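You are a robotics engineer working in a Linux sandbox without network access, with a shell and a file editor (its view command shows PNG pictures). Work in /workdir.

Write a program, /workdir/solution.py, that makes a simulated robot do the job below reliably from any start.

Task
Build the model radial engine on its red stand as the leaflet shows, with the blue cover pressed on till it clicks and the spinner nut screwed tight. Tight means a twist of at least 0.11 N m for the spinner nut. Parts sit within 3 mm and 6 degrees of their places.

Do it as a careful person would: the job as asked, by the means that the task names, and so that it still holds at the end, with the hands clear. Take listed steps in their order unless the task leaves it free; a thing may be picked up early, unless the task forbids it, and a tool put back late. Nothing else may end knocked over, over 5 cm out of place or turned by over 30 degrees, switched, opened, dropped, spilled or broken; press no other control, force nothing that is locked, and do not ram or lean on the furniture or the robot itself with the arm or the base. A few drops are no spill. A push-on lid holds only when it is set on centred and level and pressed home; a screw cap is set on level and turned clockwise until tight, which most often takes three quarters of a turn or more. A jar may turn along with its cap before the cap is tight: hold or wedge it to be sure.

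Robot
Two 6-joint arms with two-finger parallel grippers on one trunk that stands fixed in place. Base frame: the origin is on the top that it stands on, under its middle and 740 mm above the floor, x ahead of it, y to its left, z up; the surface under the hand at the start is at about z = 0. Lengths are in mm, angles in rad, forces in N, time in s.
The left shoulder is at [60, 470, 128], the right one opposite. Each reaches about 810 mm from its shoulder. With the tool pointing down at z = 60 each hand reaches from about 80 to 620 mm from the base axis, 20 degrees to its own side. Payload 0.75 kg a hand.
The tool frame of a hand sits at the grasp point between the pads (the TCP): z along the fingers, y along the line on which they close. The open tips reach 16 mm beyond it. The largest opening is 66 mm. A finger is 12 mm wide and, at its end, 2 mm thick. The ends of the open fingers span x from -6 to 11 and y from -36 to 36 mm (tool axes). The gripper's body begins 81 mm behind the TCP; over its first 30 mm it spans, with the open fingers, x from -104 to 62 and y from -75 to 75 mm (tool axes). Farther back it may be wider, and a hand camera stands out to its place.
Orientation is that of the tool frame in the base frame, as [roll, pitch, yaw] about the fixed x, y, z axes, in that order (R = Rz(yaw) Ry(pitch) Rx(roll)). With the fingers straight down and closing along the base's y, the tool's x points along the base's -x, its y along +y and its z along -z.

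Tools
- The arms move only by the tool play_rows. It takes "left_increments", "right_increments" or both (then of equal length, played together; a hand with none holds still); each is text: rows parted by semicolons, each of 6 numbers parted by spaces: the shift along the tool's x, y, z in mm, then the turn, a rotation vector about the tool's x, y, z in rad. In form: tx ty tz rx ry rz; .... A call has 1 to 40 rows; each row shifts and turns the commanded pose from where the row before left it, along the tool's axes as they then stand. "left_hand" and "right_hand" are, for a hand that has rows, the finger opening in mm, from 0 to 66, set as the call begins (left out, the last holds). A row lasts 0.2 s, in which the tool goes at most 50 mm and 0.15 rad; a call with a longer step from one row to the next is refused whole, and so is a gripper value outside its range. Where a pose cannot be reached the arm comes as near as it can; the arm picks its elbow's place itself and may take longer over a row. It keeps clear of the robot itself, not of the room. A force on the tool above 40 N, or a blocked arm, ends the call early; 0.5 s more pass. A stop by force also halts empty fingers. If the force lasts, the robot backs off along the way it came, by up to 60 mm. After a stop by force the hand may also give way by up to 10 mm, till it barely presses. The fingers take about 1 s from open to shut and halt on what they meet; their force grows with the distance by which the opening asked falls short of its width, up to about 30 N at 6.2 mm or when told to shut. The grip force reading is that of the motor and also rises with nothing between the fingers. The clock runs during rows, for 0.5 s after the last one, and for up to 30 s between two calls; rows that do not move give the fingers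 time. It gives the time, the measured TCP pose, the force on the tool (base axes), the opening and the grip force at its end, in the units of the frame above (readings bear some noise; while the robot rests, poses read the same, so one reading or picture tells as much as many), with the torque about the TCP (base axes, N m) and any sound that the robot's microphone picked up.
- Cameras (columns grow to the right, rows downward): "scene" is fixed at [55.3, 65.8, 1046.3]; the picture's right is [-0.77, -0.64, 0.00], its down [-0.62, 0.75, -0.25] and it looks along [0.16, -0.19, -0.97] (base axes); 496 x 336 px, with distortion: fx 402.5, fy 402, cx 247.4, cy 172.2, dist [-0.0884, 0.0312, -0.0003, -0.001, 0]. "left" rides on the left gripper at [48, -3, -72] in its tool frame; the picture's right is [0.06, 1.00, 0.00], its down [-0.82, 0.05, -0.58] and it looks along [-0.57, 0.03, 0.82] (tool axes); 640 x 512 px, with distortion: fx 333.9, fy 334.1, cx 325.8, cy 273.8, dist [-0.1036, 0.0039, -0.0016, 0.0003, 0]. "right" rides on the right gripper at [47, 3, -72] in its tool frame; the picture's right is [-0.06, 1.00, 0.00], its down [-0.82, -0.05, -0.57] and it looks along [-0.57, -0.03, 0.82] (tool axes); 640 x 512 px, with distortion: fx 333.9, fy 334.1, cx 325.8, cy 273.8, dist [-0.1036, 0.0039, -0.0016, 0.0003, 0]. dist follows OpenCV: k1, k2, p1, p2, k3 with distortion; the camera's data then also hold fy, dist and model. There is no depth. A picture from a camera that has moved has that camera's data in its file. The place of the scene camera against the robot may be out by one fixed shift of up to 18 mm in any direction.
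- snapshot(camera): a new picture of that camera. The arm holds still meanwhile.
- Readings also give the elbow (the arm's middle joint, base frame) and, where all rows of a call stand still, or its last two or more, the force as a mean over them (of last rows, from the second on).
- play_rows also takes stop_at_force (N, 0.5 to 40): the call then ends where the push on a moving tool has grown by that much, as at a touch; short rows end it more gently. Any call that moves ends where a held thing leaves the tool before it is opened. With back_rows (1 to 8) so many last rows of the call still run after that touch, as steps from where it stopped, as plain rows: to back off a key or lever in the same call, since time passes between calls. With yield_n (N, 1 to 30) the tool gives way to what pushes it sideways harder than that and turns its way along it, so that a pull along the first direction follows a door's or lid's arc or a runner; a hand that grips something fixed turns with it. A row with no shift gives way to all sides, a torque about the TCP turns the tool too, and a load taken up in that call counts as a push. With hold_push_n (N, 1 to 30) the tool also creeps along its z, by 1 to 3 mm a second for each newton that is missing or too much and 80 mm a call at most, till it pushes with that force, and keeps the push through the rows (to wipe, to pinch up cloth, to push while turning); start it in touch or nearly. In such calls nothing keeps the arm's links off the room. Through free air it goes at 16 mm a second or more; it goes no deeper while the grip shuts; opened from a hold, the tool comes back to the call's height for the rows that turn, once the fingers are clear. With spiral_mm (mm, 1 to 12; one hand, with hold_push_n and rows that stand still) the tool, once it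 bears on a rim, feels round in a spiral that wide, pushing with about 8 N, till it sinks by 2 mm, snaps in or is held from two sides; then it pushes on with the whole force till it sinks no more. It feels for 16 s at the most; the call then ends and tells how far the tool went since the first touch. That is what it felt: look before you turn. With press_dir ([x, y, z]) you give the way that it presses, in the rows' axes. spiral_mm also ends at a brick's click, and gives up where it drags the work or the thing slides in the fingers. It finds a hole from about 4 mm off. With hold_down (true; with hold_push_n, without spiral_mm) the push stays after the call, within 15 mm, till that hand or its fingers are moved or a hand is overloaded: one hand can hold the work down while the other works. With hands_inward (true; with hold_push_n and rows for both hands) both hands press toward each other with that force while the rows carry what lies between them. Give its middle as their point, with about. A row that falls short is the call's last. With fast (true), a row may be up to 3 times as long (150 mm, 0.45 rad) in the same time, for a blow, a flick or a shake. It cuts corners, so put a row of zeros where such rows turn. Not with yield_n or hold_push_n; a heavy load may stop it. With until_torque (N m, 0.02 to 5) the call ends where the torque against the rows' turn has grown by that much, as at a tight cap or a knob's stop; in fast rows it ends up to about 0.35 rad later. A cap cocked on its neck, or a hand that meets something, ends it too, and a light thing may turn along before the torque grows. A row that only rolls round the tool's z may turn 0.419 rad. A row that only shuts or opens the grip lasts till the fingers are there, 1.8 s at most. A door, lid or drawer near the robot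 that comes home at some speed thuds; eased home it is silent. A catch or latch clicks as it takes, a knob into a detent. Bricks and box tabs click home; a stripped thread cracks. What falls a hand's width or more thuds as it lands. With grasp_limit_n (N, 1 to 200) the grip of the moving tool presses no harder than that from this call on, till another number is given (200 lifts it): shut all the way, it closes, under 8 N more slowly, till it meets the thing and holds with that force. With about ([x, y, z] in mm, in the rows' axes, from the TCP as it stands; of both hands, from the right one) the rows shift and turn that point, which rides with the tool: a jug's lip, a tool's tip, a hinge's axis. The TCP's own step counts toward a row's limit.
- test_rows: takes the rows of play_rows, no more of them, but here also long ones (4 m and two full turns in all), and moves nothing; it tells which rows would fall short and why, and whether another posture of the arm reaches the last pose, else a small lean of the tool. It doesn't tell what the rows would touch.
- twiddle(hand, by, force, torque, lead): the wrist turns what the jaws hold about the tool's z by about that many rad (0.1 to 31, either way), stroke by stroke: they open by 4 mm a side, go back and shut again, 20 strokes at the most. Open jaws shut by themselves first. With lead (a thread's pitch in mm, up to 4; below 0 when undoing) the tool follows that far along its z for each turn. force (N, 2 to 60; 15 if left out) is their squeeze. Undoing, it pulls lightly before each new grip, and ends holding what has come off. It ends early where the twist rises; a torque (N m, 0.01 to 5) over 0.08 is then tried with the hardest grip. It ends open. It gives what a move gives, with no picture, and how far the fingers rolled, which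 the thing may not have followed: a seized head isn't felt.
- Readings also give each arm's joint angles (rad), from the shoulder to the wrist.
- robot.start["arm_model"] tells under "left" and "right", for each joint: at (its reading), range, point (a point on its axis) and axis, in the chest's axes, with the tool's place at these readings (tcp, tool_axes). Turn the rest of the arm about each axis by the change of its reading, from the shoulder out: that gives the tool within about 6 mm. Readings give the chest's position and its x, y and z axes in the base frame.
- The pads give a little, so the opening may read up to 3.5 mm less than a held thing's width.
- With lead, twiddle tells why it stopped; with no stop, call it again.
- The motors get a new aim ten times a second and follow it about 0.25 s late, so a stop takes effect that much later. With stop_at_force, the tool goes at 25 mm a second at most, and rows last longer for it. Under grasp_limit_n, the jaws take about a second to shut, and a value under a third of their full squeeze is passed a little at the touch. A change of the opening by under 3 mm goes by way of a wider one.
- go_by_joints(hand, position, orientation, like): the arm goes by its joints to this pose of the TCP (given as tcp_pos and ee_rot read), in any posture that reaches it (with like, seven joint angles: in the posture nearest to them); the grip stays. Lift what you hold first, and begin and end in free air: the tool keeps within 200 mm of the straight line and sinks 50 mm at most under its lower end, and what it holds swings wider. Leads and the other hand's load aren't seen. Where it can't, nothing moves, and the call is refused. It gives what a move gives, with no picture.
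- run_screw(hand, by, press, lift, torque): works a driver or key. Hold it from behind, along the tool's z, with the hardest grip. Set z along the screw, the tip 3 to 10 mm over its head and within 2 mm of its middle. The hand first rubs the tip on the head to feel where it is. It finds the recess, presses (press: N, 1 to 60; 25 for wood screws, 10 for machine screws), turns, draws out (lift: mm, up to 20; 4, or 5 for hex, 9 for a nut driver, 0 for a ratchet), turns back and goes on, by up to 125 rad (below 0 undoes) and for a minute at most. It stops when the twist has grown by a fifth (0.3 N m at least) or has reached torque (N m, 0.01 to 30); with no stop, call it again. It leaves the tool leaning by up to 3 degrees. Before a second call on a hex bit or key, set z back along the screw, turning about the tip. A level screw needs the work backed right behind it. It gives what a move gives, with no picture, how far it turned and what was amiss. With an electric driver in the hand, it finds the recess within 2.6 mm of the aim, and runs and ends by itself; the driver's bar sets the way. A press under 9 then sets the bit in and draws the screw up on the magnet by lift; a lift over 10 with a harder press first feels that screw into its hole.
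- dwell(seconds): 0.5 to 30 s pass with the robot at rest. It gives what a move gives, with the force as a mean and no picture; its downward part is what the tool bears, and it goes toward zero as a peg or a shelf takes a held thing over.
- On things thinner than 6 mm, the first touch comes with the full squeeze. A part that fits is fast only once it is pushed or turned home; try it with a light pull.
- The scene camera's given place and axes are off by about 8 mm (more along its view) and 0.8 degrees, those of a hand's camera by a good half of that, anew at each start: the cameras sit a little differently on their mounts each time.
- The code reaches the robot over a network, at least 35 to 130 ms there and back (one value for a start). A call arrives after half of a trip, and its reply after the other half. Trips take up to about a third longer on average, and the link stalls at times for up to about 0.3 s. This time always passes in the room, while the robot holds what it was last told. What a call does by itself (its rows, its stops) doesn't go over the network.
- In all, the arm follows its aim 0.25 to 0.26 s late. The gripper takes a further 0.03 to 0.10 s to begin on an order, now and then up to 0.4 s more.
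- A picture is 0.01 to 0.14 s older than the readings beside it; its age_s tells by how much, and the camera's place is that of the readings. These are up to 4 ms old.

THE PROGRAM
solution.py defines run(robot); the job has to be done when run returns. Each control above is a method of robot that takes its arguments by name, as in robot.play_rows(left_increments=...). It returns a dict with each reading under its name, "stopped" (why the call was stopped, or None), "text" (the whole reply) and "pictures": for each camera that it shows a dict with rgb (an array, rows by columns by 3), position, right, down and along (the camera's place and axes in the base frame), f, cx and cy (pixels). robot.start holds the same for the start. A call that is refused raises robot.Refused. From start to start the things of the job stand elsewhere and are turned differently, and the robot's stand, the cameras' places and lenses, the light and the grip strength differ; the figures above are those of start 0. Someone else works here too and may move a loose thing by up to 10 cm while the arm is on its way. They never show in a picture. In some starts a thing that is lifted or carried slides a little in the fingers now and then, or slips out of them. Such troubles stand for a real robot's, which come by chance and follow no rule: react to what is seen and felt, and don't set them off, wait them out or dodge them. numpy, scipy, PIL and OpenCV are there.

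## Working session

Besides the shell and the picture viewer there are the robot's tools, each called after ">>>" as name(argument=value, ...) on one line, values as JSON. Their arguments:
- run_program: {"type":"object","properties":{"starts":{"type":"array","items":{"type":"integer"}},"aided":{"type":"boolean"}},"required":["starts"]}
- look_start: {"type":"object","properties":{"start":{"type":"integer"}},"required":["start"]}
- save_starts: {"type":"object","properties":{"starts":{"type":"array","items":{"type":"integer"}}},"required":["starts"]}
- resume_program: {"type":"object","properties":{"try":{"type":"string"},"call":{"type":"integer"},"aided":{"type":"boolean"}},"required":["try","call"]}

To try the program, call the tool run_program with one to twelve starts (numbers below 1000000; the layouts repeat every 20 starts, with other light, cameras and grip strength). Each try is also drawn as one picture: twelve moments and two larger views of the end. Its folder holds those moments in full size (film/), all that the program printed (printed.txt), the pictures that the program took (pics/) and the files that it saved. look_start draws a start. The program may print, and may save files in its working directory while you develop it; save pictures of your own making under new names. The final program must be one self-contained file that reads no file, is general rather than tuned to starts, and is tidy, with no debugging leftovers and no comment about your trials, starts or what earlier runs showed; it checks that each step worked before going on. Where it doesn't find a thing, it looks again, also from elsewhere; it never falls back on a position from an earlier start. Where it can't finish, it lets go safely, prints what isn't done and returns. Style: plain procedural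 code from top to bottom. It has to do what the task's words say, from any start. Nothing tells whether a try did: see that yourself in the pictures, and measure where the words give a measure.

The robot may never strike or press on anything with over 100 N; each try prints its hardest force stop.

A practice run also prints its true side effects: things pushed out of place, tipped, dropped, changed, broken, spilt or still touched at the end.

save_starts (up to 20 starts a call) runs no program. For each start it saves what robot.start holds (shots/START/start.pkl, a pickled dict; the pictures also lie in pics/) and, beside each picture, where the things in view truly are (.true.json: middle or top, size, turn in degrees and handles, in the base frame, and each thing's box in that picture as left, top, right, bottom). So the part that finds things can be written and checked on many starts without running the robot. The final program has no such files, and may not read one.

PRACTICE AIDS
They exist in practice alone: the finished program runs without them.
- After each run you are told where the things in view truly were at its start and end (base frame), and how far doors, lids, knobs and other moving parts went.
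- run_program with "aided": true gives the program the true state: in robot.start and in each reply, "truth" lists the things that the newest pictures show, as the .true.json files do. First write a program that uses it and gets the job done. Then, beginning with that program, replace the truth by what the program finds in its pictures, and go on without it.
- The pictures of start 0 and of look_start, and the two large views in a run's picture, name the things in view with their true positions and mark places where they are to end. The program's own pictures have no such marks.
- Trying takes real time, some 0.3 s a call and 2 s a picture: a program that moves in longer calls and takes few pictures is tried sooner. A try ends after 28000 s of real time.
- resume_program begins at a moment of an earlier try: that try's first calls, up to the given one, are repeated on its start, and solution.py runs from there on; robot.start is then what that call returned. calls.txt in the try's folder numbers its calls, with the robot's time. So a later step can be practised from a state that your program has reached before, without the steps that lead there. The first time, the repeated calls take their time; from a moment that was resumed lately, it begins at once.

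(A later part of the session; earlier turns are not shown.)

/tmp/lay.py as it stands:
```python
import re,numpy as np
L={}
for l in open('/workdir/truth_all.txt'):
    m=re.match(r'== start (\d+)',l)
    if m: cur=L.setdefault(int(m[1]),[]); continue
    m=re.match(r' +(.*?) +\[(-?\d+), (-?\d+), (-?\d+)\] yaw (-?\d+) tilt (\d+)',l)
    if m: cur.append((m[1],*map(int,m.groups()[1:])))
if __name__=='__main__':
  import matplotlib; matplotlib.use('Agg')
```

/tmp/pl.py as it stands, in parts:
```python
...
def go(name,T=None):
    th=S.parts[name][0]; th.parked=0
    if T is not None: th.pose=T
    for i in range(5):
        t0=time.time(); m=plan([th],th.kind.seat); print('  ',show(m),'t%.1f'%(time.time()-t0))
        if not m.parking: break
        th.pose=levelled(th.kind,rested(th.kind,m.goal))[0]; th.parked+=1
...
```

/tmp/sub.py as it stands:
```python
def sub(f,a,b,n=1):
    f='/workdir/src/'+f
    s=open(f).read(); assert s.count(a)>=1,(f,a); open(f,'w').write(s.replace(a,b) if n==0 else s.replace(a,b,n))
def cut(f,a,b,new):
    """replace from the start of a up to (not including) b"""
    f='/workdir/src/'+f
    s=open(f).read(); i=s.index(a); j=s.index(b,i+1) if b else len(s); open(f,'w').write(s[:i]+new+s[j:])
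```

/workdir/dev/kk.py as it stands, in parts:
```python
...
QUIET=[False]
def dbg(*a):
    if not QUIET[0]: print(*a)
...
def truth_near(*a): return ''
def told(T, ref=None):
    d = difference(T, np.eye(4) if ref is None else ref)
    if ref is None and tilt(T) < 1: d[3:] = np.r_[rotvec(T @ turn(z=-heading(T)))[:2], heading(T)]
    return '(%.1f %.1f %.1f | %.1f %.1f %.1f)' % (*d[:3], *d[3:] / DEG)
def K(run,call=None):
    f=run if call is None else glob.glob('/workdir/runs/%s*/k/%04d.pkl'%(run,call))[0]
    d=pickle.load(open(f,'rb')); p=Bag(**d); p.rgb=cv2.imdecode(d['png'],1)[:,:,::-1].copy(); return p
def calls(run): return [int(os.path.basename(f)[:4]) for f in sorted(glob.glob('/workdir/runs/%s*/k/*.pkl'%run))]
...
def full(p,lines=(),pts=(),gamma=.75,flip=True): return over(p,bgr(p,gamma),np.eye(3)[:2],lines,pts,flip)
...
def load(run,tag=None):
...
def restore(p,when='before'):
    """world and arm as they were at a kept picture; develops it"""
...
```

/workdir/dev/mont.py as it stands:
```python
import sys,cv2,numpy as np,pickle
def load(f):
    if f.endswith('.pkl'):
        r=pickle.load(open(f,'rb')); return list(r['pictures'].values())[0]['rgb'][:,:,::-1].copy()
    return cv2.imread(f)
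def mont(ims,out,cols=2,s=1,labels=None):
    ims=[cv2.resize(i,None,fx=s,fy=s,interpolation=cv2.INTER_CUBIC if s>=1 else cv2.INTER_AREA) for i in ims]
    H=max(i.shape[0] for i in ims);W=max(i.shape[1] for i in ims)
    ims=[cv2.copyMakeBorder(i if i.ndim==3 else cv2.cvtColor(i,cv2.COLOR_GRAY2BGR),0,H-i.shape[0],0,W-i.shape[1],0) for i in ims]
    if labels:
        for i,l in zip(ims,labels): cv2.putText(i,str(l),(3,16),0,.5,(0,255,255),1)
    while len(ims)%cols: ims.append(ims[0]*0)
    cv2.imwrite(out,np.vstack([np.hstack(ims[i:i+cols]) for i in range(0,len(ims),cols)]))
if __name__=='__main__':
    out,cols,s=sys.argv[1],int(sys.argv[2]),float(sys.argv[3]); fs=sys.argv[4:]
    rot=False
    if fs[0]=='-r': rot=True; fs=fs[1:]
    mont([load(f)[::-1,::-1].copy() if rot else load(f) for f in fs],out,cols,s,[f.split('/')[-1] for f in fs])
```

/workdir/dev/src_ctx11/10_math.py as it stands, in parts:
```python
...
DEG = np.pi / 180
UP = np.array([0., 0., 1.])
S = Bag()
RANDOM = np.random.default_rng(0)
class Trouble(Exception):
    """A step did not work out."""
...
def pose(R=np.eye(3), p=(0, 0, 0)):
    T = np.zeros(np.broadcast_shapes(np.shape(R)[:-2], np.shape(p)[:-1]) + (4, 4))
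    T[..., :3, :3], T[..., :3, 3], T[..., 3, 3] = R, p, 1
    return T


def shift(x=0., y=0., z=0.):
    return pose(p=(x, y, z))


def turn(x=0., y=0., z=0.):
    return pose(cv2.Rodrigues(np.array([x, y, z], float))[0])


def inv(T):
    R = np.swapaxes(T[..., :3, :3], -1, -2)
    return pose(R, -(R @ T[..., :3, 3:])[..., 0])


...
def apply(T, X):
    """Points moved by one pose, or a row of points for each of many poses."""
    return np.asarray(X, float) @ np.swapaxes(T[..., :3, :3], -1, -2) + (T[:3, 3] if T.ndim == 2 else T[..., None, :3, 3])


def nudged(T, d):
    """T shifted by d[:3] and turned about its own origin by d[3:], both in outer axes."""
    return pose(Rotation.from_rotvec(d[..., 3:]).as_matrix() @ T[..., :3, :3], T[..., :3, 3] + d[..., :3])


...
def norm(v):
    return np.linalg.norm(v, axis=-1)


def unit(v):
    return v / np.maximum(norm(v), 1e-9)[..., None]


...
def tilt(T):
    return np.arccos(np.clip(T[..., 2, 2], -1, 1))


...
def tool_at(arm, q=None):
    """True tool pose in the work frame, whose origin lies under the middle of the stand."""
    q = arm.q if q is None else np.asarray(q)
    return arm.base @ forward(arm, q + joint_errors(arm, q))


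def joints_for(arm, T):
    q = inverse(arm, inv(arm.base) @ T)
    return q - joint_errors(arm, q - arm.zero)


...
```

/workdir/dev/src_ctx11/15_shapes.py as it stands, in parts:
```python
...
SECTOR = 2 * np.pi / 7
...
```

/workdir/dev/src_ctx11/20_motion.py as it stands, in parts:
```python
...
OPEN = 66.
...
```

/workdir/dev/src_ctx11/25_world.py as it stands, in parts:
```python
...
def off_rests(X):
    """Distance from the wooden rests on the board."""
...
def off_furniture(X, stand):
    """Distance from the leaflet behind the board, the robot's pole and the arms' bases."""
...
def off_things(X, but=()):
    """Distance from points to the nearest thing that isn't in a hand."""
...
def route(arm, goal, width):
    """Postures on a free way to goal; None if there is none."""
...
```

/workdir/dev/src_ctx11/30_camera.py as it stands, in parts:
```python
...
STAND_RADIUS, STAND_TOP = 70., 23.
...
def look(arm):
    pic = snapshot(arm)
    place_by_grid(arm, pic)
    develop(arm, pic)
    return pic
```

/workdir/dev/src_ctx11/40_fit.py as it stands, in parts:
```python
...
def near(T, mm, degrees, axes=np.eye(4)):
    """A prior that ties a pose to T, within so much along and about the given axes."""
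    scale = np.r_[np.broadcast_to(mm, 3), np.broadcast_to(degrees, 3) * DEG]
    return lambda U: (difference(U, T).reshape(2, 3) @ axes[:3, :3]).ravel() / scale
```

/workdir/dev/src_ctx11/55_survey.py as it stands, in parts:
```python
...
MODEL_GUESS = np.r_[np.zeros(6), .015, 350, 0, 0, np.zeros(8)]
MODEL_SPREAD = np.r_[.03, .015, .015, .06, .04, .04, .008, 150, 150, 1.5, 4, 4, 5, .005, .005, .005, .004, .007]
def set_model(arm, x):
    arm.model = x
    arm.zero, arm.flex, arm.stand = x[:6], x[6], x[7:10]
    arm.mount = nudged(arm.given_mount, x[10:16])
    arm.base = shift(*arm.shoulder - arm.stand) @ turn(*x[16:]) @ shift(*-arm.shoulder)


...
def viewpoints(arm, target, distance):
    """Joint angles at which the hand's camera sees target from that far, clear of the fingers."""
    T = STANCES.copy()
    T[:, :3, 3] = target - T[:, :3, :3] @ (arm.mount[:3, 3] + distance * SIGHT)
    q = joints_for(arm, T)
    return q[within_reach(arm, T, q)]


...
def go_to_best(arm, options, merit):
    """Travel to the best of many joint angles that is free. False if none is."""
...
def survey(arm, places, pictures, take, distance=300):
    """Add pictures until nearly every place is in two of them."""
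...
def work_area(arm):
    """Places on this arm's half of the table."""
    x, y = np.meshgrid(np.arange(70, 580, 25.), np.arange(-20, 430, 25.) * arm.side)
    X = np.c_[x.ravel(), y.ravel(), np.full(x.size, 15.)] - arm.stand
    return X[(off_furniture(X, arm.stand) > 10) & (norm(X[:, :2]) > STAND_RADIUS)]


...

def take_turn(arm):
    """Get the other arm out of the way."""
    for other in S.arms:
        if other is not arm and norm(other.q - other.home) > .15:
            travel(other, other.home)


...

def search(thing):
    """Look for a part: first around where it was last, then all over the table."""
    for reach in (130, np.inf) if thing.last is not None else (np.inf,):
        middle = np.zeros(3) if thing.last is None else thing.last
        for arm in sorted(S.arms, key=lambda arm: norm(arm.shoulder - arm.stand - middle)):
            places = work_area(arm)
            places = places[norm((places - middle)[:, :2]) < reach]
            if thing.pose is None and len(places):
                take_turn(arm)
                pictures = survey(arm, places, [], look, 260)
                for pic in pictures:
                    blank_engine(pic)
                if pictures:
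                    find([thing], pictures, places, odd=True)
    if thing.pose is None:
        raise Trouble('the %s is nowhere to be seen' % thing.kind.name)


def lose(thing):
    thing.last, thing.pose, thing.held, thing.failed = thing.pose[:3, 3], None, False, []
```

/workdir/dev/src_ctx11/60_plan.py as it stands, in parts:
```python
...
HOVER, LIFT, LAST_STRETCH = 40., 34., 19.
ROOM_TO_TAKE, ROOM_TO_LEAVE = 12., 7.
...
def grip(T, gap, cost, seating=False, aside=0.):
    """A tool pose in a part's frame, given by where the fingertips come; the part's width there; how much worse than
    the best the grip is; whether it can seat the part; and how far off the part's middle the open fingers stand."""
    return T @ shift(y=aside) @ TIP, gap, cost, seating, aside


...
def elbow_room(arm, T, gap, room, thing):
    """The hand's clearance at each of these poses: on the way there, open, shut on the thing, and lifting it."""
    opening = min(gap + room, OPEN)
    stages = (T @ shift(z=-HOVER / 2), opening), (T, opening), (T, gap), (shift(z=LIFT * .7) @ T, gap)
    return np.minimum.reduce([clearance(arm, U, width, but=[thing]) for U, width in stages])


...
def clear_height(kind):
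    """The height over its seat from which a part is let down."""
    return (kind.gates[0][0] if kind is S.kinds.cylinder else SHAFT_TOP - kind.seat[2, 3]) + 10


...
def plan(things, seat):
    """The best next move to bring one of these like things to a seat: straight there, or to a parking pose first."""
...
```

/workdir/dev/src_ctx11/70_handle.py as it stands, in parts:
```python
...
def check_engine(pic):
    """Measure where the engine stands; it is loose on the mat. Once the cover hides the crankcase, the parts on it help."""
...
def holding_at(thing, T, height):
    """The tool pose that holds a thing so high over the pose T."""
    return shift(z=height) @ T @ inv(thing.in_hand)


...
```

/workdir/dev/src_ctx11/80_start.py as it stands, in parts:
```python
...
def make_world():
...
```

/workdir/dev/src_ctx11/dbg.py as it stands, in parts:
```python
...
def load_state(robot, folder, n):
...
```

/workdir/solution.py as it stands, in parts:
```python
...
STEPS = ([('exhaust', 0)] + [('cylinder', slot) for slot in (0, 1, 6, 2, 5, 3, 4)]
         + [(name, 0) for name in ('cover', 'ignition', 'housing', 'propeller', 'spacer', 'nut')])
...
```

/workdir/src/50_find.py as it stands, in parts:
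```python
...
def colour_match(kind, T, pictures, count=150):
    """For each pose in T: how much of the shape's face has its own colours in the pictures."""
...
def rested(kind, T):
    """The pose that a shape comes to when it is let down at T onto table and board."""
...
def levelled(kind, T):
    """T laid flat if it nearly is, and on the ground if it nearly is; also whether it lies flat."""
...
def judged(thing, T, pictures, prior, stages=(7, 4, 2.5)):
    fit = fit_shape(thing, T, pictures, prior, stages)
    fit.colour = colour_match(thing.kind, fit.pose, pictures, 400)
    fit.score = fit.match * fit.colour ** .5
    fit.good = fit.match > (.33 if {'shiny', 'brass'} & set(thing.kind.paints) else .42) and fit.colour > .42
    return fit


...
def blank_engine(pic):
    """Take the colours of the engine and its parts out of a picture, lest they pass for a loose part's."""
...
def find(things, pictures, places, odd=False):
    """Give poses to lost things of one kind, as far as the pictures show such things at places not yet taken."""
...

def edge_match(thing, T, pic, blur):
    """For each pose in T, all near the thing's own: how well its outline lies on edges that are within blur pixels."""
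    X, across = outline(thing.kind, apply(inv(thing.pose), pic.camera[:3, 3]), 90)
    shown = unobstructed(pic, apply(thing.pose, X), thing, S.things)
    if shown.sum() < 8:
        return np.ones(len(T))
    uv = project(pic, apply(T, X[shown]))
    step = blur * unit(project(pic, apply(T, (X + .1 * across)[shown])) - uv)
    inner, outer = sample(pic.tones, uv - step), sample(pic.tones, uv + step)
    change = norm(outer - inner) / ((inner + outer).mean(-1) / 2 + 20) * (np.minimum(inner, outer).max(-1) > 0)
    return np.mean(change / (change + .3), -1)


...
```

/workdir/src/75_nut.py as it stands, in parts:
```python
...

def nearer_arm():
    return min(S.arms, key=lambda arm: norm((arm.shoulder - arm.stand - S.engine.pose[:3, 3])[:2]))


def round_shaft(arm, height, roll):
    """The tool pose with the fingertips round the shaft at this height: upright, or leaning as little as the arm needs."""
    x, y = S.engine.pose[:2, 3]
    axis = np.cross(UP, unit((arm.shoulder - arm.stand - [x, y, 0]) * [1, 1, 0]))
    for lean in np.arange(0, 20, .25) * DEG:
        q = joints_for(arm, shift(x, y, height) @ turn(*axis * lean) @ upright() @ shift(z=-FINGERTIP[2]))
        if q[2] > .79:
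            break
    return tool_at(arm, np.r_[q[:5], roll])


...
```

View /workdir/v/a.png

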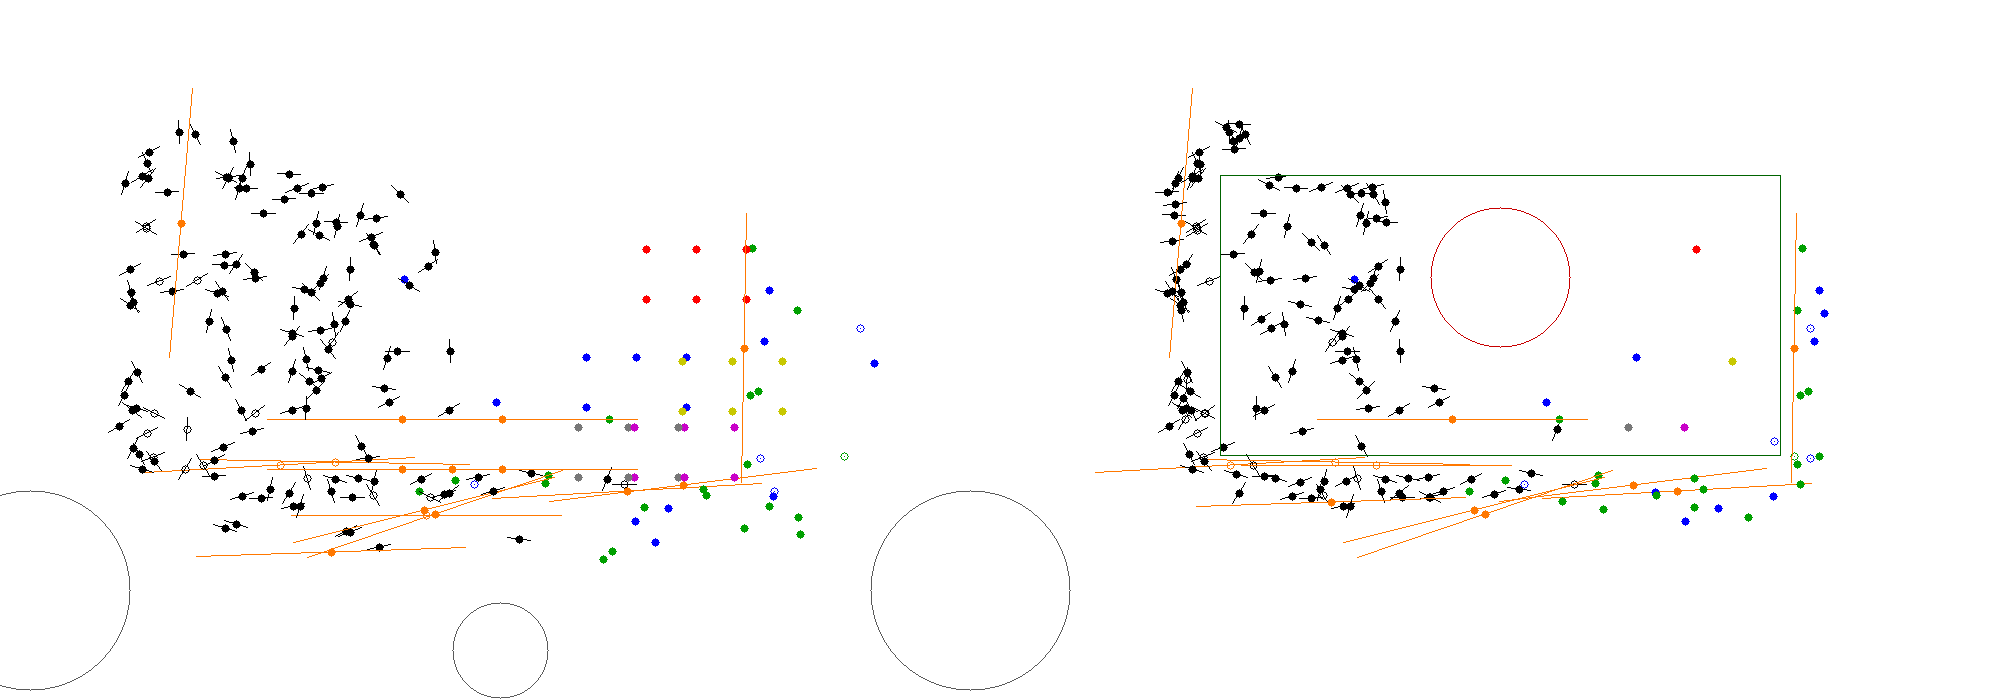

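```bash
cd /workdir; cat > dev/synth.py <<'E'
"""offline: planner on made-up layouts. usage: synth.py first last"""
exec(open('/workdir/dev/kk.py').read())
exec(open('/tmp/lay.py').read().split("if __name__")[0])
import time,copy
QUIET[0]=True
make_world(); S.views=[]
st=pickle.load(open('/workdir/runs/032_start163/st/0045.pkl','rb'))
NAMES=dict(cylinder='finned',housing='gear',cover='blue',propeller='wooden',exhaust='exhaust',ignition='ignition',spacer='hub',nut='spinner')
def rel(name):
    out=[]
    for ths in L.values():
        C=[t for t in ths if t[0]=='crankcase'][0]
        out+=[(t[1]-C[1],t[2]-C[2],t[3],t[4],t[5]) for t in ths if t[0].startswith(NAMES[name])]
    return np.array(out,float)
HOME=dict(exhaust=(28,-196,18),ignition=(-84,-232,18),spacer=(-150,-128,18),nut=(-150,-184,18),cover=(-80,-136,18),propeller=(-142,48,18))
def layout(seed,C=None):
    g=np.random.default_rng(seed)
    C=np.array([g.choice([323,373],p=[.3,.7]),g.choice([-50,0,50]),0.]) if C is None else np.array(C,float)
    S.arms=[Bag(load=None,**copy.deepcopy(a)) for a in st[0]]
    for a in S.arms:
        x=MODEL_GUESS.copy(); x[:6]=g.normal(size=6)*MODEL_SPREAD[:6]*.8; x[7:10]=C; set_model(a,x); a.q=a.home; a.width=OPEN; a.drift=np.zeros(6)
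    S.engine.pose=np.eye(4)
    for t in S.things[1:]: t.pose=None; t.done=False; t.parked=0; t.failed=[]; t.held=False
    for name in ('exhaust','ignition','spacer','nut','propeller','cover','housing','cylinder'):
        R=rel(name)
        for t in S.parts[name]:
            for _ in range(300):
                r=R[g.integers(len(R))]
                if name in HOME and norm(r[:2]-HOME[name][:2])<3:
                    t.pose=shift(*HOME[name])@turn(z=np.pi/2); break
                prop=name=='propeller'
                at=r[:2]+g.normal(size=2)*(14 if prop else 22); yaw=r[3]*DEG+g.normal()*.15 if prop else g.uniform(0,7)
                lie=turn(x=g.choice([-1,1])*np.pi/2) if name=='cylinder' and r[4]>80 else np.eye(4)
                T=rested(t.kind,shift(*at,40)@turn(z=yaw)@lie@shift(*-t.kind.middle))
                X=apply(T,t.kind.skin[::7]); w=at+C[:2]
                if (off_things(X).min()>9 and off_rests(X).min()>3 and off_furniture(X,C).min()>8 and w[0]>85 and abs(w[1])<400
                    and (tilt(T)<4*DEG or tilt(T)>80*DEG or g.random()<.4)): t.pose=T; break
            else: raise RuntimeError(name)
    return C
def play_out(seed,C=None,verbose=False):
    C=layout(seed,C); notes=[]; parks=0
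    for name,slot in STEPS:
        things=[t for t in S.parts[name] if not t.done]; seat=turn(z=slot*SECTOR)@things[0].kind.seat
        for n in range(5):
            for t in things: t.pose=levelled(t.kind,t.pose)[0]
            m=plan([t for t in things if t.parked] or things,seat); t=m.thing; a=m.arm
            tag='%s%d%s'%(name,slot,told(t.pose))
            if verbose: print(tag,a.name,'%.1f'%m.cost,m.parking,told(m.grip@turn(y=np.pi)))
            if not np.isfinite(m.cost): notes.append('INF '+tag); break
            t.pose=t.pose@m.turn; T=t.pose@m.grip
            spare=elbow_room(a,T[None],m.gap,ROOM_TO_TAKE,t)[0]
            if spare<.6: notes.append('tight%.1f '%spare+tag)
            for o in S.arms:
                if o is not a and norm(o.q-o.home)>.15:
                    if route(o,o.home,o.width) is None: notes.append('NOHOME '+tag)
                    o.q=o.home
            if route(a,joints_for(a,T@shift(z=-HOVER)),OPEN if a.width==OPEN else max(a.width,m.gap+12)) is None: notes.append('NOWAY-to '+tag)
            if m.aside:
                t.pose=levelled(t.kind,rested(t.kind,shift(*T[:2,1]*4.5*m.aside,.5)@t.pose))[0]; t.parked+=1; a.q=joints_for(a,T@shift(z=-HOVER)); a.width=m.gap+8; notes.append('drag'); continue
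            t.in_hand=inv(m.grip); t.held=True; a.load=t; a.width=m.gap; a.q=joints_for(a,shift(z=LIFT)@T)
            if route(a,joints_for(a,holding_at(t,m.goal,LIFT if m.parking else clear_height(t.kind))),m.gap) is None: notes.append('NOWAY-with '+tag)
            a.q=joints_for(a,holding_at(t,m.goal,0)@shift(z=-HOVER)); a.load=None; t.held=False; a.width=m.gap+8
            if not m.parking: t.pose=m.goal; t.done=True; break
            t.pose=levelled(t.kind,rested(t.kind,m.goal))[0]; t.parked+=1; parks+=1
        else: notes.append('LOOP '+tag)
        if not t.done: t.pose=seat; t.done=True
    return C,parks,notes
if __name__=='__main__':
    for seed in range(int(sys.argv[1]),int(sys.argv[2])):
        t0=time.time(); C,parks,notes=play_out(seed); print(seed,C[:2],'parks',parks,'t%.0f'%(time.time()-t0),' | '.join(notes),flush=True)
E
(timeout 560 ./py synth.py 0 100 > /tmp/s0.txt 2>&1 &  timeout 560 ./py synth.py 100 200 > /tmp/s1.txt 2>&1; wait); cat /tmp/s0.txt /tmp/s1.txt | cut -c1-260
```

```text
0 [373.   0.] parks 1 t52 drag
1 [373.  50.] parks 1 t43 
2 [323. -50.] parks 2 t51 
3 [323. -50.] parks 2 t46 drag
4 [373.  50.] parks 0 t43 
5 [373. -50.] parks 4 t42 
6 [373.   0.] parks 1 t46 
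7 [373.  50.] parks 0 t51 
8 [373. -50.] parks 3 t45 
9 [373.  50.] parks 3 t50 
10 [373. -50.] parks 4 t50 
100 [373. -50.] parks 2 t52 
101 [373.  50.] parks 0 t43 
102 [323.   0.] parks 0 t45 
103 [373. -50.] parks 3 t46 
104 [373.   0.] parks 1 t42 
105 [373.  50.] parks 0 t41 
106 [373.   0.] parks 0 t39 
107 [373.  50.] parks 0 t45 
108 [373.  50.] parks 0 t43 
109 [373. -50.] parks 1 t46 
110 [373.   0.] parks 4 t50 
111 [323.  50.] parks 0 t45 
```

```bash
cd /workdir; (nohup ./py synth.py 11 80 > /tmp/s0.txt 2>&1 &) ; grep -H 'slipped out' runs/0{24,25,30,32}_*/dbg.txt runs/034*/printed.txt | cut -c6-120; ls -d runs/0{24,25,30,32,34}_* | wc -l; for d in runs/0{24,25,30,32}_*; do echo -n "$(basename $d | cut -c10-):$(grep -c SLID $d/dbg.txt) "; done; cat dev/xdrop.py
```

```text
024_start108/dbg.txt:[408  659] TROUBLE the gear housing slipped out of the fingers
025_start110/dbg.txt:[450  709] TROUBLE the spinner nut slipped out of the fingers
030_start144/dbg.txt:[57  111] TROUBLE the exhaust ring slipped out of the fingers 
030_start144/dbg.txt:[595 1005] TROUBLE the wooden propeller slipped out of the fingers 
030_start149/dbg.txt:[175  302] TROUBLE the finned cylinder slipped out of the fingers 
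032_start179/dbg.txt:[402  678] TROUBLE the wooden propeller slipped out of the fingers 
034_start200/printed.txt:Trying again: the wooden propeller slipped out of the fingers
034_start200/printed.txt:Trying again: the spinner nut slipped out of the fingers
58
100:4 101:0 102:1 103:1 104:0 105:2 106:4 107:1 108:1 109:2 110:3 111:0 112:2 113:5 114:0 115:2 116:4 117:8 118:3 119:1 120:2 125:5 140:4 141:1 142:7 143:3 144:7 145:1 146:2 147:1 148:0 149:3 150:4 151:2 160:3 162:0 163:1 164:6 172:1 173:1 174:0 175:4 176:4 177:1 178:8 179:1 _follow = follow
_R = Bag(rng=None, n={})
def follow(arm, path, grip=None, rest=0, **options):
    if _R.rng is None: _R.rng = np.random.default_rng(int(abs(arm.q[0]) * 1e7) % 100003)
    who = __import__('sys')._getframe(1).f_code.co_name
    if arm.load and who == 'travel' and len(path) > 5 and not _R.n.get(id(arm.load)):
        if _R.rng.random() < (.1 if arm.load.kind is S.kinds.cylinder else .4):
            _R.n[id(arm.load)] = 1
            k = 1 + int(_R.rng.random() ** 1.5 * (len(path) - 1))
            _follow(arm, path[:k], grip)
            dbg('INJECTED DROP', arm.load.kind.name, k, len(path), told(tool_at(arm) @ arm.load.in_hand))
            gap = arm.load.gap
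            play(arm, between(arm, arm.aim, path[min(k + 2, len(path) - 1)] - lag_for(arm, arm.q, 0), 49, .148), gap + 9)
            set_grip(arm, 0, 5)
            return _follow(arm, path[k:], grip, rest)
    return _follow(arm, path, grip, rest, **options)
```

```bash
cd /workdir; for r in 024_start108 025_start110 030_start144 030_start149 032_start179; do echo "== $r"; grep -n -B9 -A14 'slipped out' runs/$r/dbg.txt | grep -v 'squares\|at grip\|unsettled\|shut \|  spot\|place \|engine' | cut -d' ' -f1- | sed 's/^[0-9]*[-:]//' | cut -c1-170 | head -22; done
```

```text
== 024_start108
[392  643]    lined up 2 [ 0.61 -0.11]
[392  643]    over gate [-0.62 -0.14 52.74]
[393  646]    by arm [-0.02 -0.1  41.94]
[395  647]    in hand  (-1.2 0.0 1.9 | 1.1 -1.2 -0.0) 0.61 0.94 [0.59 0.6  0.61] w 30.2 T:-0 -0 -1 z136 y85 t2 E0 0 0
[395  647]    gate 48.3 [ 0.12  0.06 41.06]
[398  650]    in hand  (-1.1 0.1 1.7 | 0.9 -1.6 -0.0) 0.62 0.95 [0.6  0.6  0.62] w 30.2 T:-0 -1 -1 z121 y85 t1 E0 0 0
[408  659] TROUBLE the gear housing slipped out of the fingers
[445  728] TROUBLE no hand can take the gear housing as it lies
== 025_start110
[436  680]    ON hub spacer (0.1 0.4 0.6 | -0.5 -2.1 1.9) 0.66 0.73 [0.56 0.44] T:+0 -0 -1 z123 y-146 t1 E0 0 0
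[436  680] STATE nut 0 cpu 67
[436  680] MOVE left spinner nut (-150.2 -184.3 17.3 | 0.0 0.0 5.2) seat 0.4 grip (8.4 0.0 17.2 | 0.0 20.0 0.0)
[449  705]    in hand  (-0.2 0.1 -0.5 | -0.0 0.0 0.0) 0.59 0.94 [0.57 0.57 0.69] w 25.2 T:+0 +0 -2 z57 y-92 t4 E0 0 0
[450  709]    reply play_rows stopped in row 13 (left hand): the held thing left the tool; the commanded pose is now the measured one {'stopped in row 13 (left hand)': 't
[450  709] TROUBLE the spinner nut slipped out of the fingers
[454  713]    ON spinner nut (0.6 0.3 -12.5 | 0.2 -1.8 0.1) 0.39 0.19 [0.17] T:+16 -236 -112 z21 y74 t123 E0 0 0
[505  799] TROUBLE no hand can take the spinner nut as it lies
[511  807] TROUBLE no hand can take the spinner nut as it lies
[517  814] TROUBLE no hand can take the spinner nut as it lies
[526  827] TROUBLE no hand can take the spinner nut as it lies
[535  843] TROUBLE no hand can take the spinner nut as it lies
[544  856] TROUBLE no hand can take the spinner nut as it lies
== 030_start144
[45   76] STATE exhaust 0 cpu 13
[45   76] MOVE right exhaust ring (28.2 -195.9 18.0 | -0.0 -0.0 -2.1) seat 0.2 grip (3.1 -58.2 14.8 | 10.0 -0.0 -0.0)
[56  108]    in hand SLID (-2.9 -2.4 6.5 | 6.9 -0.9 1.1) 0.75 0.85 [0.25 0.69] w 9.2 T:+0 +1 +0 z49 y-92 t7 E0 0 0
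[57  111]    reply play_rows stopped in row 8 (right hand): the held thing left the tool; the commanded pose is now the measured one {'stopped in row 8 (right hand)': 'th
[57  111] TROUBLE the exhaust ring slipped out of the fingers 
[67  123] MOVE right exhaust ring (45.7 -167.2 15.1 | -0.0 0.0 -1.4) seat 1.0 grip (-3.1 -58.2 14.8 | 10.0 0.0 180.0)
[77  141]    in hand  (0.4 0.4 -0.0 | 0.0 0.1 0.2) 0.71 0.80 [0.64 0.65] w 8.5 T:-0 -1 +0 z54 y-94 t5 E0 0 0
[80  146]    in hand  (0.4 0.4 0.2 | -0.3 0.0 0.3) 0.70 0.85 [0.64 0.65] w 8.5 T:-1 -1 +1 z151 y-78 t1 E0 0 0
[83  154]    in hand  (0.6 0.7 0.6 | -0.8 0.7 0.4) 0.61 0.78 [0.54 0.55] w 8.5 T:-0 -0 +0 z46 y-78 t1 E0 0 0
[83  154]    WIDE (0.1 0.6 0.0 | -0.0 0.0 0.1) (0.1 0.6 -0.0 | -0.1 -0.0 0.1) 0.37 0.37
[87  158]    lined up 3 [0.59 0.1 ]
[87  158]    over gate [0.84 0.12 9.18]
[88  160]    by arm [-0.13 -1.13  1.9 ]
-
[581  964]    ON gear housing (0.2 0.0 -1.1 | -0.5 -1.1 -1.0) 0.69 0.75 [0.6  0.26 0.32] T:-0 +0 -0 z96 y-139 t0 E0 2 2
[581  964] STATE propeller 0 cpu 102
[581  964] MOVE left wooden propeller (-185.1 124.5 6.9 | 0.3 -32.5 89.8) seat 2.0 grip (5.8 0.0 24.1 | 0.0 10.0 0.0)
[594  995]    in hand  (-0.2 -0.1 0.3 | 0.3 0.0 -0.1) 0.62 0.86 [0.57 0.57] w 24.5 T:+1 -0 +0 z48 y-90 t31 E0 2 2
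[595 1005]    reply play_rows stopped in row 38 (left hand): the held thing left the tool; the commanded pose is now the measured one {'heard': 'thud', 'stopped in row 38
[595 1005] TROUBLE the wooden propeller slipped out of the fingers 
[600 1014]    ON wooden propeller (-0.1 0.1 -2.8 | -2.6 -2.6 0.6) 0.17 0.06 [0.04 0.06] T:-117 +93 -93 z17 y88 t180 E0 2 2
[609 1026] MOVE right wooden propeller (-117.2 95.7 11.0 | 0.0 -0.0 87.8) seat 0.5 grip (3.1 0.0 21.0 | 0.0 -0.0 0.0)
== 030_start149
[159  275]    down [-0.1   0.27  1.41]
[164  281]    ON finned cylinder (-0.3 -0.3 0.4 | -0.3 2.9 0.1) 0.68 0.84 [0.62 0.33] T:-0 -1 -1 z59 y-51 t2 E0 0 0
[164  281] STATE cylinder 2 cpu 35
[164  281] MOVE left finned cylinder (55.2 114.8 23.0 | 0.0 -0.0 88.1) seat 0.1 grip (-3.4 0.0 10.5 | 0.0 8.0 0.0)
[175  302] TROUBLE the finned cylinder slipped out of the fingers 
[181  308] MOVE left finned cylinder (-154.4 198.2 23.0 | -0.0 -0.0 -79.8) seat 0.1 grip (-3.4 0.0 10.5 | 0.0 8.0 0.0)
[184  318] TROUBLE the finned cylinder is not where it was 
[190  325] MOVE left finned cylinder (57.9 108.9 23.0 | 0.0 -0.0 61.3) seat 0.1 grip (-3.4 0.0 10.5 | 0.0 8.0 0.0)
[202  346]    in hand  (0.9 0.1 -0.6 | 0.1 2.9 0.2) 0.58 0.89 [0.55 0.55] w 22.4 T:-1 +0 -0 z59 y61 t1 E0 0 0
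[205  351]    in hand  (0.8 0.3 -0.6 | -0.8 2.6 0.1) 0.61 0.88 [0.57 0.57] w 22.4 T:+0 -0 -1 z86 y102 t1 E0 0 0
[208  354]    lined up 2 [-0.03 -0.2 ]
[208  354]    over gate [ 0.17 -0.15 22.21]
== 032_start179
[390  656]    down [ 0.1  -0.08  0.98]
[395  662]    ON gear housing (0.1 0.2 1.5 | 1.4 0.7 1.2) 0.79 0.91 [0.76 0.27 0.3 ] T:-0 +0 -2 z96 y137 t0 E0 0 0
[395  662] STATE propeller 0 cpu 85
[395  662] MOVE right wooden propeller (-71.0 -294.3 0.0 | 0.0 -0.0 -1.0) park (-140.0 -60.0 11.0 | 0.0 0.0 150.0) 5.6 grip (23.1 -4.5 21.0 | 0.0 -0.0 0.0)
[402  678]    reply play_rows stopped in row 8 (right hand): the held thing left the tool; the commanded pose is now the measured one {'stopped in row 8 (right hand)': 't
[402  678] TROUBLE the wooden propeller slipped out of the fingers 
[413  692] MOVE right wooden propeller (-67.9 -308.3 0.0 | -0.0 -0.0 171.4) seat 1.4 grip (8.4 0.0 18.2 | 0.0 20.0 0.0)
[423  712]    in hand  (-0.1 0.2 -1.1 | -1.1 0.9 -0.2) 0.60 0.76 [0.52 0.52] w 24.6 T:-1 +0 -1 z40 y-9 t0
[426  719]    in hand  (-0.6 0.0 -0.8 | -1.1 0.6 -0.4) 0.58 0.84 [0.53 0.53] w 24.6 T:-1 +0 +0 z151 y-90 t2 E0 0 0
[431  724]    lined up 3 [-0.32 -0.13]
[431  724]    over gate [-0.38 -0.02 32.84]
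[432  727]    by arm [ 0.1  -0.49 21.68]
[434  728]    in hand  (-0.6 0.1 -0.9 | -1.8 0.6 -0.6) 0.58 0.82 [0.53 0.53] w 24.6 T:-0 +1 +0 z135 y-90 t2 E0 0 0
```

```bash
cd /workdir; sed -n 30,80p dev/kk.py | cut -c1-220; grep -n -A4 'INJECTED DROP wooden' runs/031_start158/dbg.txt | cut -c1-200; cat /tmp/s0.txt | cut -c1-200
```

```text
        if isinstance(L,tuple): L,col=L
        uv=project(p,np.array(L,float))@M[:,:2].T+M[:,2]
        cv2.polylines(im,[np.int32(np.clip(uv,-1e5,1e5)*16)],False,col,1,cv2.LINE_AA,4)
    for L in pts:
        col=(0,0,255)
        if isinstance(L,tuple): L,col=L
        L=np.array(L,float)
        for uv in (project(p,L) if L.shape[1]==3 else L)@M[:,:2].T+M[:,2]:
            cv2.circle(im,tuple(np.int32(np.clip(uv,-1e5,1e5)*16).tolist()),8,col,-1,cv2.LINE_AA,4)
    return im[::-1,::-1].copy() if flip else im
def full(p,lines=(),pts=(),gamma=.75,flip=True): return over(p,bgr(p,gamma),np.eye(3)[:2],lines,pts,flip)
def circ(c,r,z,n=64):
    a=np.linspace(0,2*np.pi,n+1); return np.c_[c[0]+r*np.cos(a),c[1]+r*np.sin(a),np.full(n+1,z)]
def plane(p,O,U,V,ur,vr,s,gamma=.7,step=5):
    us=np.arange(ur[0],ur[1],1/s); vs=np.arange(vr[1],vr[0],-1/s)
    X=np.array(O,float)+us[None,:,None]*np.array(U,float)+vs[:,None,None]*np.array(V,float)
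    uv=project(p,X).astype('f4')
    im=cv2.remap(bgr(p,gamma),uv[...,0],uv[...,1],cv2.INTER_CUBIC)
    if step:
      for u in range(int(np.ceil(ur[0]/step))*step,int(ur[1])+1,step):
        for v in range(int(np.ceil(vr[0]/step))*step,int(vr[1])+1,step):
            cv2.circle(im,(int(round((u-ur[0])*s)),int(round((vr[1]-v)*s))),1,(0,0,255),-1)
        cv2.putText(im,str(u),(int((u-ur[0])*s)-8,im.shape[0]-3),0,.35,(0,255,255),1)
      for v in range(int(np.ceil(vr[0]/step))*step,int(vr[1])+1,step): cv2.putText(im,str(v),(1,int((vr[1]-v)*s)+4),0,.35,(0,255,255),1)
    return im
if __name__=='__main__' and sys.argv[0].endswith('kk.py'):
    run=sys.argv[1]; cs=[int(c) for c in sys.argv[4:]] or calls(run)
    mont([full(K(run,c)) for c in cs],'/workdir/v/a.png',int(sys.argv[2]),float(sys.argv[3]),cs)
def old_pics():
    out={}
    for k,p in pickle.load(open('/workdir/dev/pics4.pkl','rb')).items():
        out[k]=Bag(rgb=np.float32(p['rgb']),K=p['K'],dist=p['D'],camera=pose(p['R'],p['c']),truth=p.get('truth'))
    return out
RUNS=sorted(os.path.basename(d) for d in glob.glob('/workdir/runs/01[01]_start*'))
def init():
    make_world()
def centre_of(run):
    n=int(run.split('start')[1])%20
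    l=[l for l in open('/workdir/truth_all.txt') if 'crankcase' in l][n]
    return np.array([float(v) for v in l.split('[')[1].split(',')[:2]]+[0])
def kind_named(n): return ([k for k in vars(S.kinds).values() if k.name==n] or [None])[0]
def truth_of(p,C):
    out=[]
    for t in p.truth:
        k=kind_named(t['name'])
        if k is None or k is S.kinds.crankcase: continue
        mid=(k.corners.min(0)+k.corners.max(0))/2
        out.append(Bag(kind=k,centre=np.array(t['centre'])-C,yaw=t['yaw']*DEG,tilt=t['tilt']*DEG,mid=mid,pose=shift(*(np.array(t['centre'])-C))@turn(z=t['yaw']*DEG)@shift(*-mid)))
    return out
def load(run,tag=None):
    out=[]
346:[619 1000] INJECTED DROP wooden propeller 27 34 (-39.5 3.4 158.5 | -2.4 -1.4 62.2)
347-[620 1001]    reply play_rows None {'heard': 'thud'}
348-[621 1003] TROUBLE the wooden propeller slipped out of the fingers 
349-[625 1011]    engine (0.1 0.2 0.5 | 0.1 0.0 -0.1) 0.48 960 grid [-0.74  0.57  0.18 -0.06 -0.22  0.04]
350-[625 1011]    ON wooden propeller (0.3 -0.5 3.2 | -0.9 0.9 -0.4) 0.12 0.06 [0.03 0.03] T:-50 +9 -39 z77 y78 t12 E0 0 0
11 [323.  50.] parks 4 t49 
```

```bash
cd /workdir; sed -n 80,120p dev/kk.py | grep -A14 'def restore' | cut -c1-200; cat > /tmp/g.py <<'E'
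exec(open('/workdir/dev/kk.py').read())
cs=[c for c in calls('031_start158') if c>620][:8]; print(cs)
mont([full(K('031_start158',c)) for c in cs],'/workdir/v/a.png',4,.55,cs)
E
./py /tmp/g.py
```

```text
def restore(p,when='before'):
    """world and arm as they were at a kept picture; develops it"""
    if not hasattr(S,'kinds'): make_world()
    for t,d in zip(S.things,getattr(p,when)): vars(t).update({k:(v.copy() if isinstance(v,np.ndarray) else v) for k,v in d.items()})
    side=1 if p.arm=='left' else -1
    arm=Bag(name=p.arm,side=side,shoulder=SHOULDER*[1,side,1],drift=np.zeros(6),given_mount=p.given,lens=Bag(K=p.K,dist=p.dist,size=(512,640)),green=p.green,q=p.q,width=p.width)
    set_model(arm,p.model); arm.drift=joints_for(arm,p.camera@inv(arm.mount))-p.q
    arm.load=([t for t in S.things if t.held] or [None])[0]
    p.free=past_fingers(arm,p.width); rgb=p.rgb; develop(arm,p); p.rgb=rgb
[625, 629, 632, 636, 639, 643, 646, 649]
```

View /workdir/v/a.png

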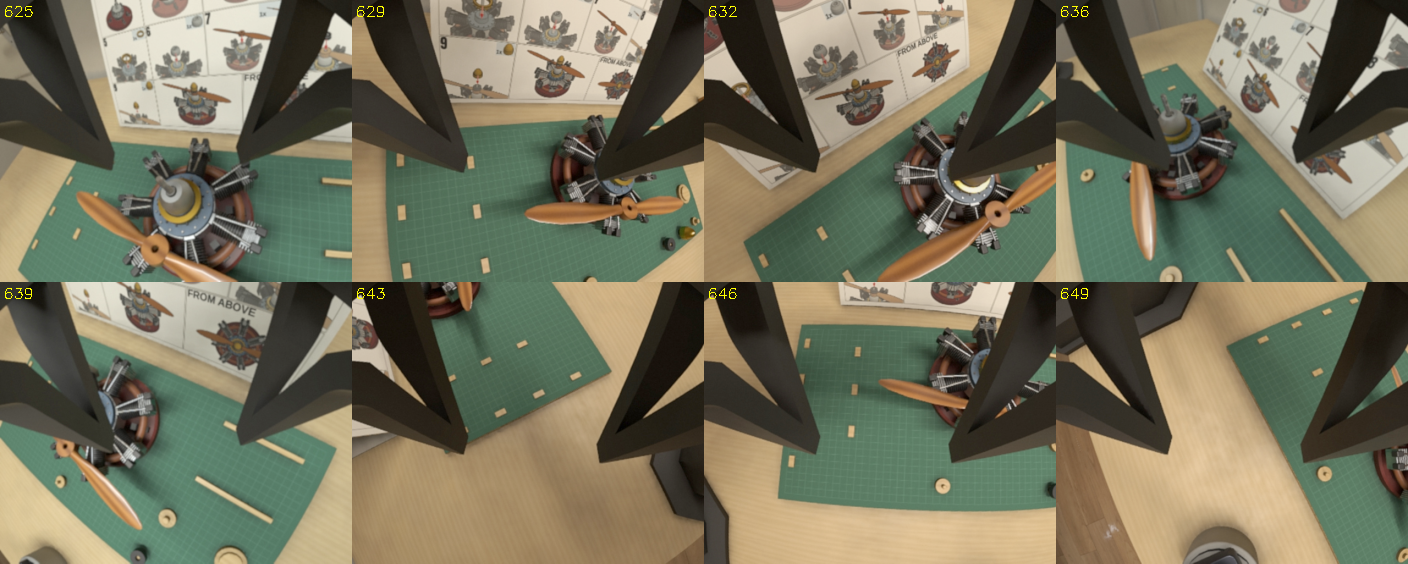

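```bash
cd /workdir; cat > /tmp/e.py <<'E'
exec(open('/tmp/sub.py').read())
sub('50_find.py', '''def edge_match(thing, T, pic, blur):''', '''def find_on_engine(thing, pictures):
    """Give a pose to a lost thing that has come to lie on the engine or against it, if the pictures show it there."""
    kind, count = thing.kind, 6000
    lies, centred = np.array(kind.lies + kind.odd_lies), shift(*-kind.middle)
    reach = STAND_RADIUS + kind.radius / 3
    T = nudged(lies[RANDOM.integers(len(lies), size=count)], RANDOM.uniform(-np.pi, np.pi, (count, 1)) * np.eye(6)[5])
    T = shift(z=65) @ nudged(T, RANDOM.uniform(-1, 1, (count, 6)) * [reach, reach, 45, .6, .6, 0])
    for size in (8, 6, 4, 2.5, 1.5, 1):
        gaps = off_things(apply(T @ centred, kind.skin[::len(kind.skin) // 60]))
        merit = colour_match(kind, T @ centred, pictures, 60) - np.mean(gaps < -1, 1) - .01 * np.maximum(gaps.min(1) - 3, 0)
        best = T[np.argsort(-merit)[:200]]
        jolts = RANDOM.normal(size=(2000, 6)) * size * np.repeat([1, 1.5 / kind.radius], 3)
        T = np.vstack([best, nudged(np.repeat(best, 10, 0), jolts)])
    fit = max((judged(thing, U, pictures, near(U, 5, 12)) for U in best[:60:5] @ centred), key=lambda fit: fit.score)
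    dbg('  on engine', kind.name, told(fit.pose), '%.2f %.2f' % (fit.match, fit.colour), truth_near(kind, fit.pose))  # DBG
    if fit.good and fit.score > .4 and np.mean(off_things(apply(fit.pose, kind.skin)) < -1) < .05:
        thing.pose = fit.pose


def edge_match(thing, T, pic, blur):''')
cut('55_survey.py', 'def search(thing):', 'def lose(thing):', '''def search_table(thing, middle, reach):
    """Look for a part on the table and the board, within reach of a place."""
    for arm in sorted(S.arms, key=lambda arm: norm(arm.shoulder - arm.stand - middle)):
        places = work_area(arm)
        places = places[norm((places - middle)[:, :2]) < reach]
        if thing.pose is None and len(places):
            take_turn(arm)
            pictures = survey(arm, places, [], look, 260)
            for pic in pictures:
                blank_engine(pic)
            if pictures:
                find([thing], pictures, places, odd=True)


def search_engine(thing):
    """Look for a part on the engine, from several sides."""
    arm, pictures = nearer_arm(), []
    take_turn(arm)
    options = viewpoints(arm, S.engine.pose[:3, 3] + 65 * UP, 170 + .7 * thing.kind.radius)
    sides = unit((tool_at(arm, options) @ arm.mount)[:, :3, 3] - 65 * UP)
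    merit = sides[:, 2] - .02 * norm(options - arm.q)
    while len(pictures) < 3 and go_to_best(arm, options, merit):
        pictures.append(look(arm))
        check_engine(pictures[-1])
        merit = merit - np.exp(-(norm(sides - unit(pictures[-1].camera[:3, 3] - 65 * UP)) / .5) ** 2)
    if pictures:
        find_on_engine(thing, pictures)


def search(thing):
    """Look for a part: around where it was last, on the engine if that is near there, and then all over the table."""
    if thing.last is not None:
        search_table(thing, thing.last, 130)
        if thing.pose is None and norm(thing.last[:2]) < STAND_RADIUS + thing.kind.radius + 40:
            search_engine(thing)
    search_table(thing, np.zeros(3) if thing.last is None else thing.last, np.inf)
    if thing.pose is None:
        raise Trouble('the %s is nowhere to be seen' % thing.kind.name)


''')
# nearer_arm belongs with take_turn
s=open('/workdir/src/75_nut.py').read(); i=s.index('def nearer_arm'); j=s.index('def round_shaft'); f=s[i:j]
open('/workdir/src/75_nut.py','w').write(s[:i]+s[j:])
sub('55_survey.py','def take_turn(arm):',f+'def take_turn(arm):')
E
python3 /tmp/e.py; cat > /tmp/g.py <<'E'
exec(open('/workdir/dev/kk.py').read())
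import time
ps=[K('031_start158',c) for c in (625,629,632)]
for p in ps: a=restore(p)
th=S.parts['propeller'][0]
for name in ('propeller','propeller','propeller','spacer','nut'):
    th=S.parts[name][0]; old=th.pose; th.pose=None; th.held=False; t0=time.time(); find_on_engine(th,ps); print(name,th.pose is not None,'%.1f'%(time.time()-t0))
    if name=='propeller': P=th.pose
    th.pose=old if name!='propeller' else None
# false positives: kinds that are not there
for name in ('cylinder','cover','ignition','housing','exhaust'):
    th=Bag(kind=S.kinds.__dict__[name],pose=None,held=False); t0=time.time(); find_on_engine(th,ps); print(name,th.pose is not None,'%.1f'%(time.time()-t0))
exec(open('/tmp/pl.py').read().split("import time")[1].split("if __name__")[0])
n=max(int(f[-8:-4]) for f in glob.glob('/workdir/runs/031_start158/st/0*')); load_state(None,'/workdir/runs/031_start158',n); go('propeller',P)
E
./py /tmp/g.py
```

```text
  on engine wooden propeller (-50.2 10.1 71.6 | 3.8 10.6 -101.8) 0.64 0.88 
propeller True 2.0
  on engine wooden propeller (-50.2 10.2 71.7 | 3.8 10.6 -101.8) 0.64 0.87 
propeller True 2.0
  on engine wooden propeller (-45.0 10.1 76.1 | -10.6 -35.6 -101.6) 0.33 0.90 
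propeller False 2.0
  on engine hub spacer (-15.8 41.8 79.3 | -40.6 -112.8 -39.7) 0.37 0.85 
spacer False 1.5
  on engine spinner nut (-13.0 -26.5 94.9 | 3.9 43.4 41.5) 0.32 0.31 
nut False 1.5
  on engine finned cylinder (-16.1 45.1 77.2 | -21.3 6.8 -95.7) 0.34 0.63 
cylinder False 1.8
  on engine blue cover (16.0 -33.9 88.3 | -123.4 8.8 97.3) 0.37 0.38 
cover False 1.8
  on engine ignition ring (-1.6 -18.6 108.7 | 93.2 -61.5 62.7) 0.32 0.42 
ignition False 1.7
  on engine gear housing (2.8 56.6 79.4 | -89.7 -49.3 120.5) 0.33 0.87 
housing False 1.6
  on engine exhaust ring (-67.1 49.5 26.3 | -27.1 -48.4 80.3) 0.16 0.51 
exhaust False 2.1
   left (-225.4 169.4 0.0 | 0.0 -0.0 92.1) -> seat 0.5 grip (3.1 0.0 21.0 | 0.0 -0.0 0.0) aside 0.0 t1.7
```

```bash
cd /workdir; cat > /tmp/e.py <<'E'
exec(open('/tmp/sub.py').read())
cut('50_find.py', 'def find_on_engine', 'def edge_match', '''def find_on_engine(thing, pictures):
    """Give a pose to a lost thing that has come to lie on the engine or against it, if the pictures show it there."""
    kind, count = thing.kind, 6000
    lies, centred = np.array(kind.lies + kind.odd_lies), shift(*-kind.middle)
    levers = norm(np.cross((kind.corners - kind.middle)[:, None], np.eye(3))).max(0)

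    def jolted(T, mm):
        return T @ nudged(np.eye(4), RANDOM.normal(size=(len(T), 6)) * mm / np.r_[1, 1, 1, levers])

    reach = STAND_RADIUS + kind.radius / 3
    T = nudged(lies[RANDOM.integers(len(lies), size=count)], RANDOM.uniform(-np.pi, np.pi, (count, 1)) * np.eye(6)[5])
    T = shift(z=65) @ nudged(T, RANDOM.uniform(-1, 1, (count, 6)) * [reach, reach, 45, .6, .6, 0])
    for mm in (8, 6, 4, 2.5, 1.5, 1):
        gaps = off_things(apply(T @ centred, kind.skin[::len(kind.skin) // 60]))
        merit = colour_match(kind, T @ centred, pictures, 60) - np.mean(gaps < -1, 1) - .01 * np.maximum(gaps.min(1) - 3, 0)
        best = T[np.argsort(-merit)[:200]]
        T = np.vstack([best, jolted(np.repeat(best, 10, 0), mm)])
    starts = best[:60:5] @ centred
    for _ in range(3):
        fit = max((judged(thing, U, pictures, near(U, 5, 15)) for U in starts), key=lambda fit: fit.score)
        starts = jolted(np.array([fit.pose @ inv(centred)] * 8), np.linspace(0, 4, 8)[:, None]) @ centred
    dbg('  on engine', kind.name, told(fit.pose), '%.2f %.2f' % (fit.match, fit.colour), truth_near(kind, fit.pose))  # DBG
    if fit.good and fit.score > .4 and np.mean(off_things(apply(fit.pose, kind.skin)) < -1) < .05:
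        thing.pose = fit.pose


''')
E
python3 /tmp/e.py; sed -i "s/for name in ('propeller','propeller','propeller','spacer','nut')/for name in ['propeller']*6+['spacer','nut']/; s/if name=='propeller': P=th.pose/if name=='propeller' and th.pose is not None: P=th.pose/" /tmp/g.py; ./py /tmp/g.py | grep -v '^[a-z]* \(True\|False\)'
```

```text
  on engine wooden propeller (-54.6 32.8 -6.8 | -22.3 -58.3 42.8) 0.34 0.90 
  on engine wooden propeller (-48.7 9.2 71.8 | -8.7 -29.6 -103.1) 0.32 0.88 
  on engine wooden propeller (-50.7 -7.9 71.0 | 55.0 -66.3 -92.2) 0.28 0.89 
  on engine wooden propeller (-50.2 10.1 71.7 | 3.8 10.6 -101.8) 0.64 0.88 
  on engine wooden propeller (-63.7 -3.6 42.0 | 103.7 62.7 59.8) 0.34 0.87 
  on engine wooden propeller (-50.9 -8.4 71.8 | 53.5 -64.7 -92.9) 0.28 0.89 
  on engine hub spacer (-18.4 43.8 74.2 | 23.6 44.9 -73.5) 0.42 0.84 
  on engine spinner nut (-10.3 -17.2 113.2 | 111.6 -34.9 0.8) 0.37 0.36 
  on engine finned cylinder (38.0 25.7 34.5 | -20.5 -27.9 63.1) 0.46 0.64 
  on engine blue cover (-7.3 -21.0 104.5 | -53.8 -164.4 -33.0) 0.33 0.30 
  on engine ignition ring (-0.2 1.9 87.8 | 33.6 -6.2 -146.2) 0.45 0.42 
  on engine gear housing (-23.0 72.6 83.1 | -33.2 99.5 -46.3) 0.37 0.86 
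  on engine exhaust ring (-69.6 64.3 31.3 | -11.9 -49.0 -18.8) 0.18 0.48 
   right (-50.2 10.1 71.7 | 3.8 10.6 -101.8) -> seat 2.6 grip (-2.5 0.6 25.8 | -4.9 -19.4 -14.3) aside 0.0 t3.8
```

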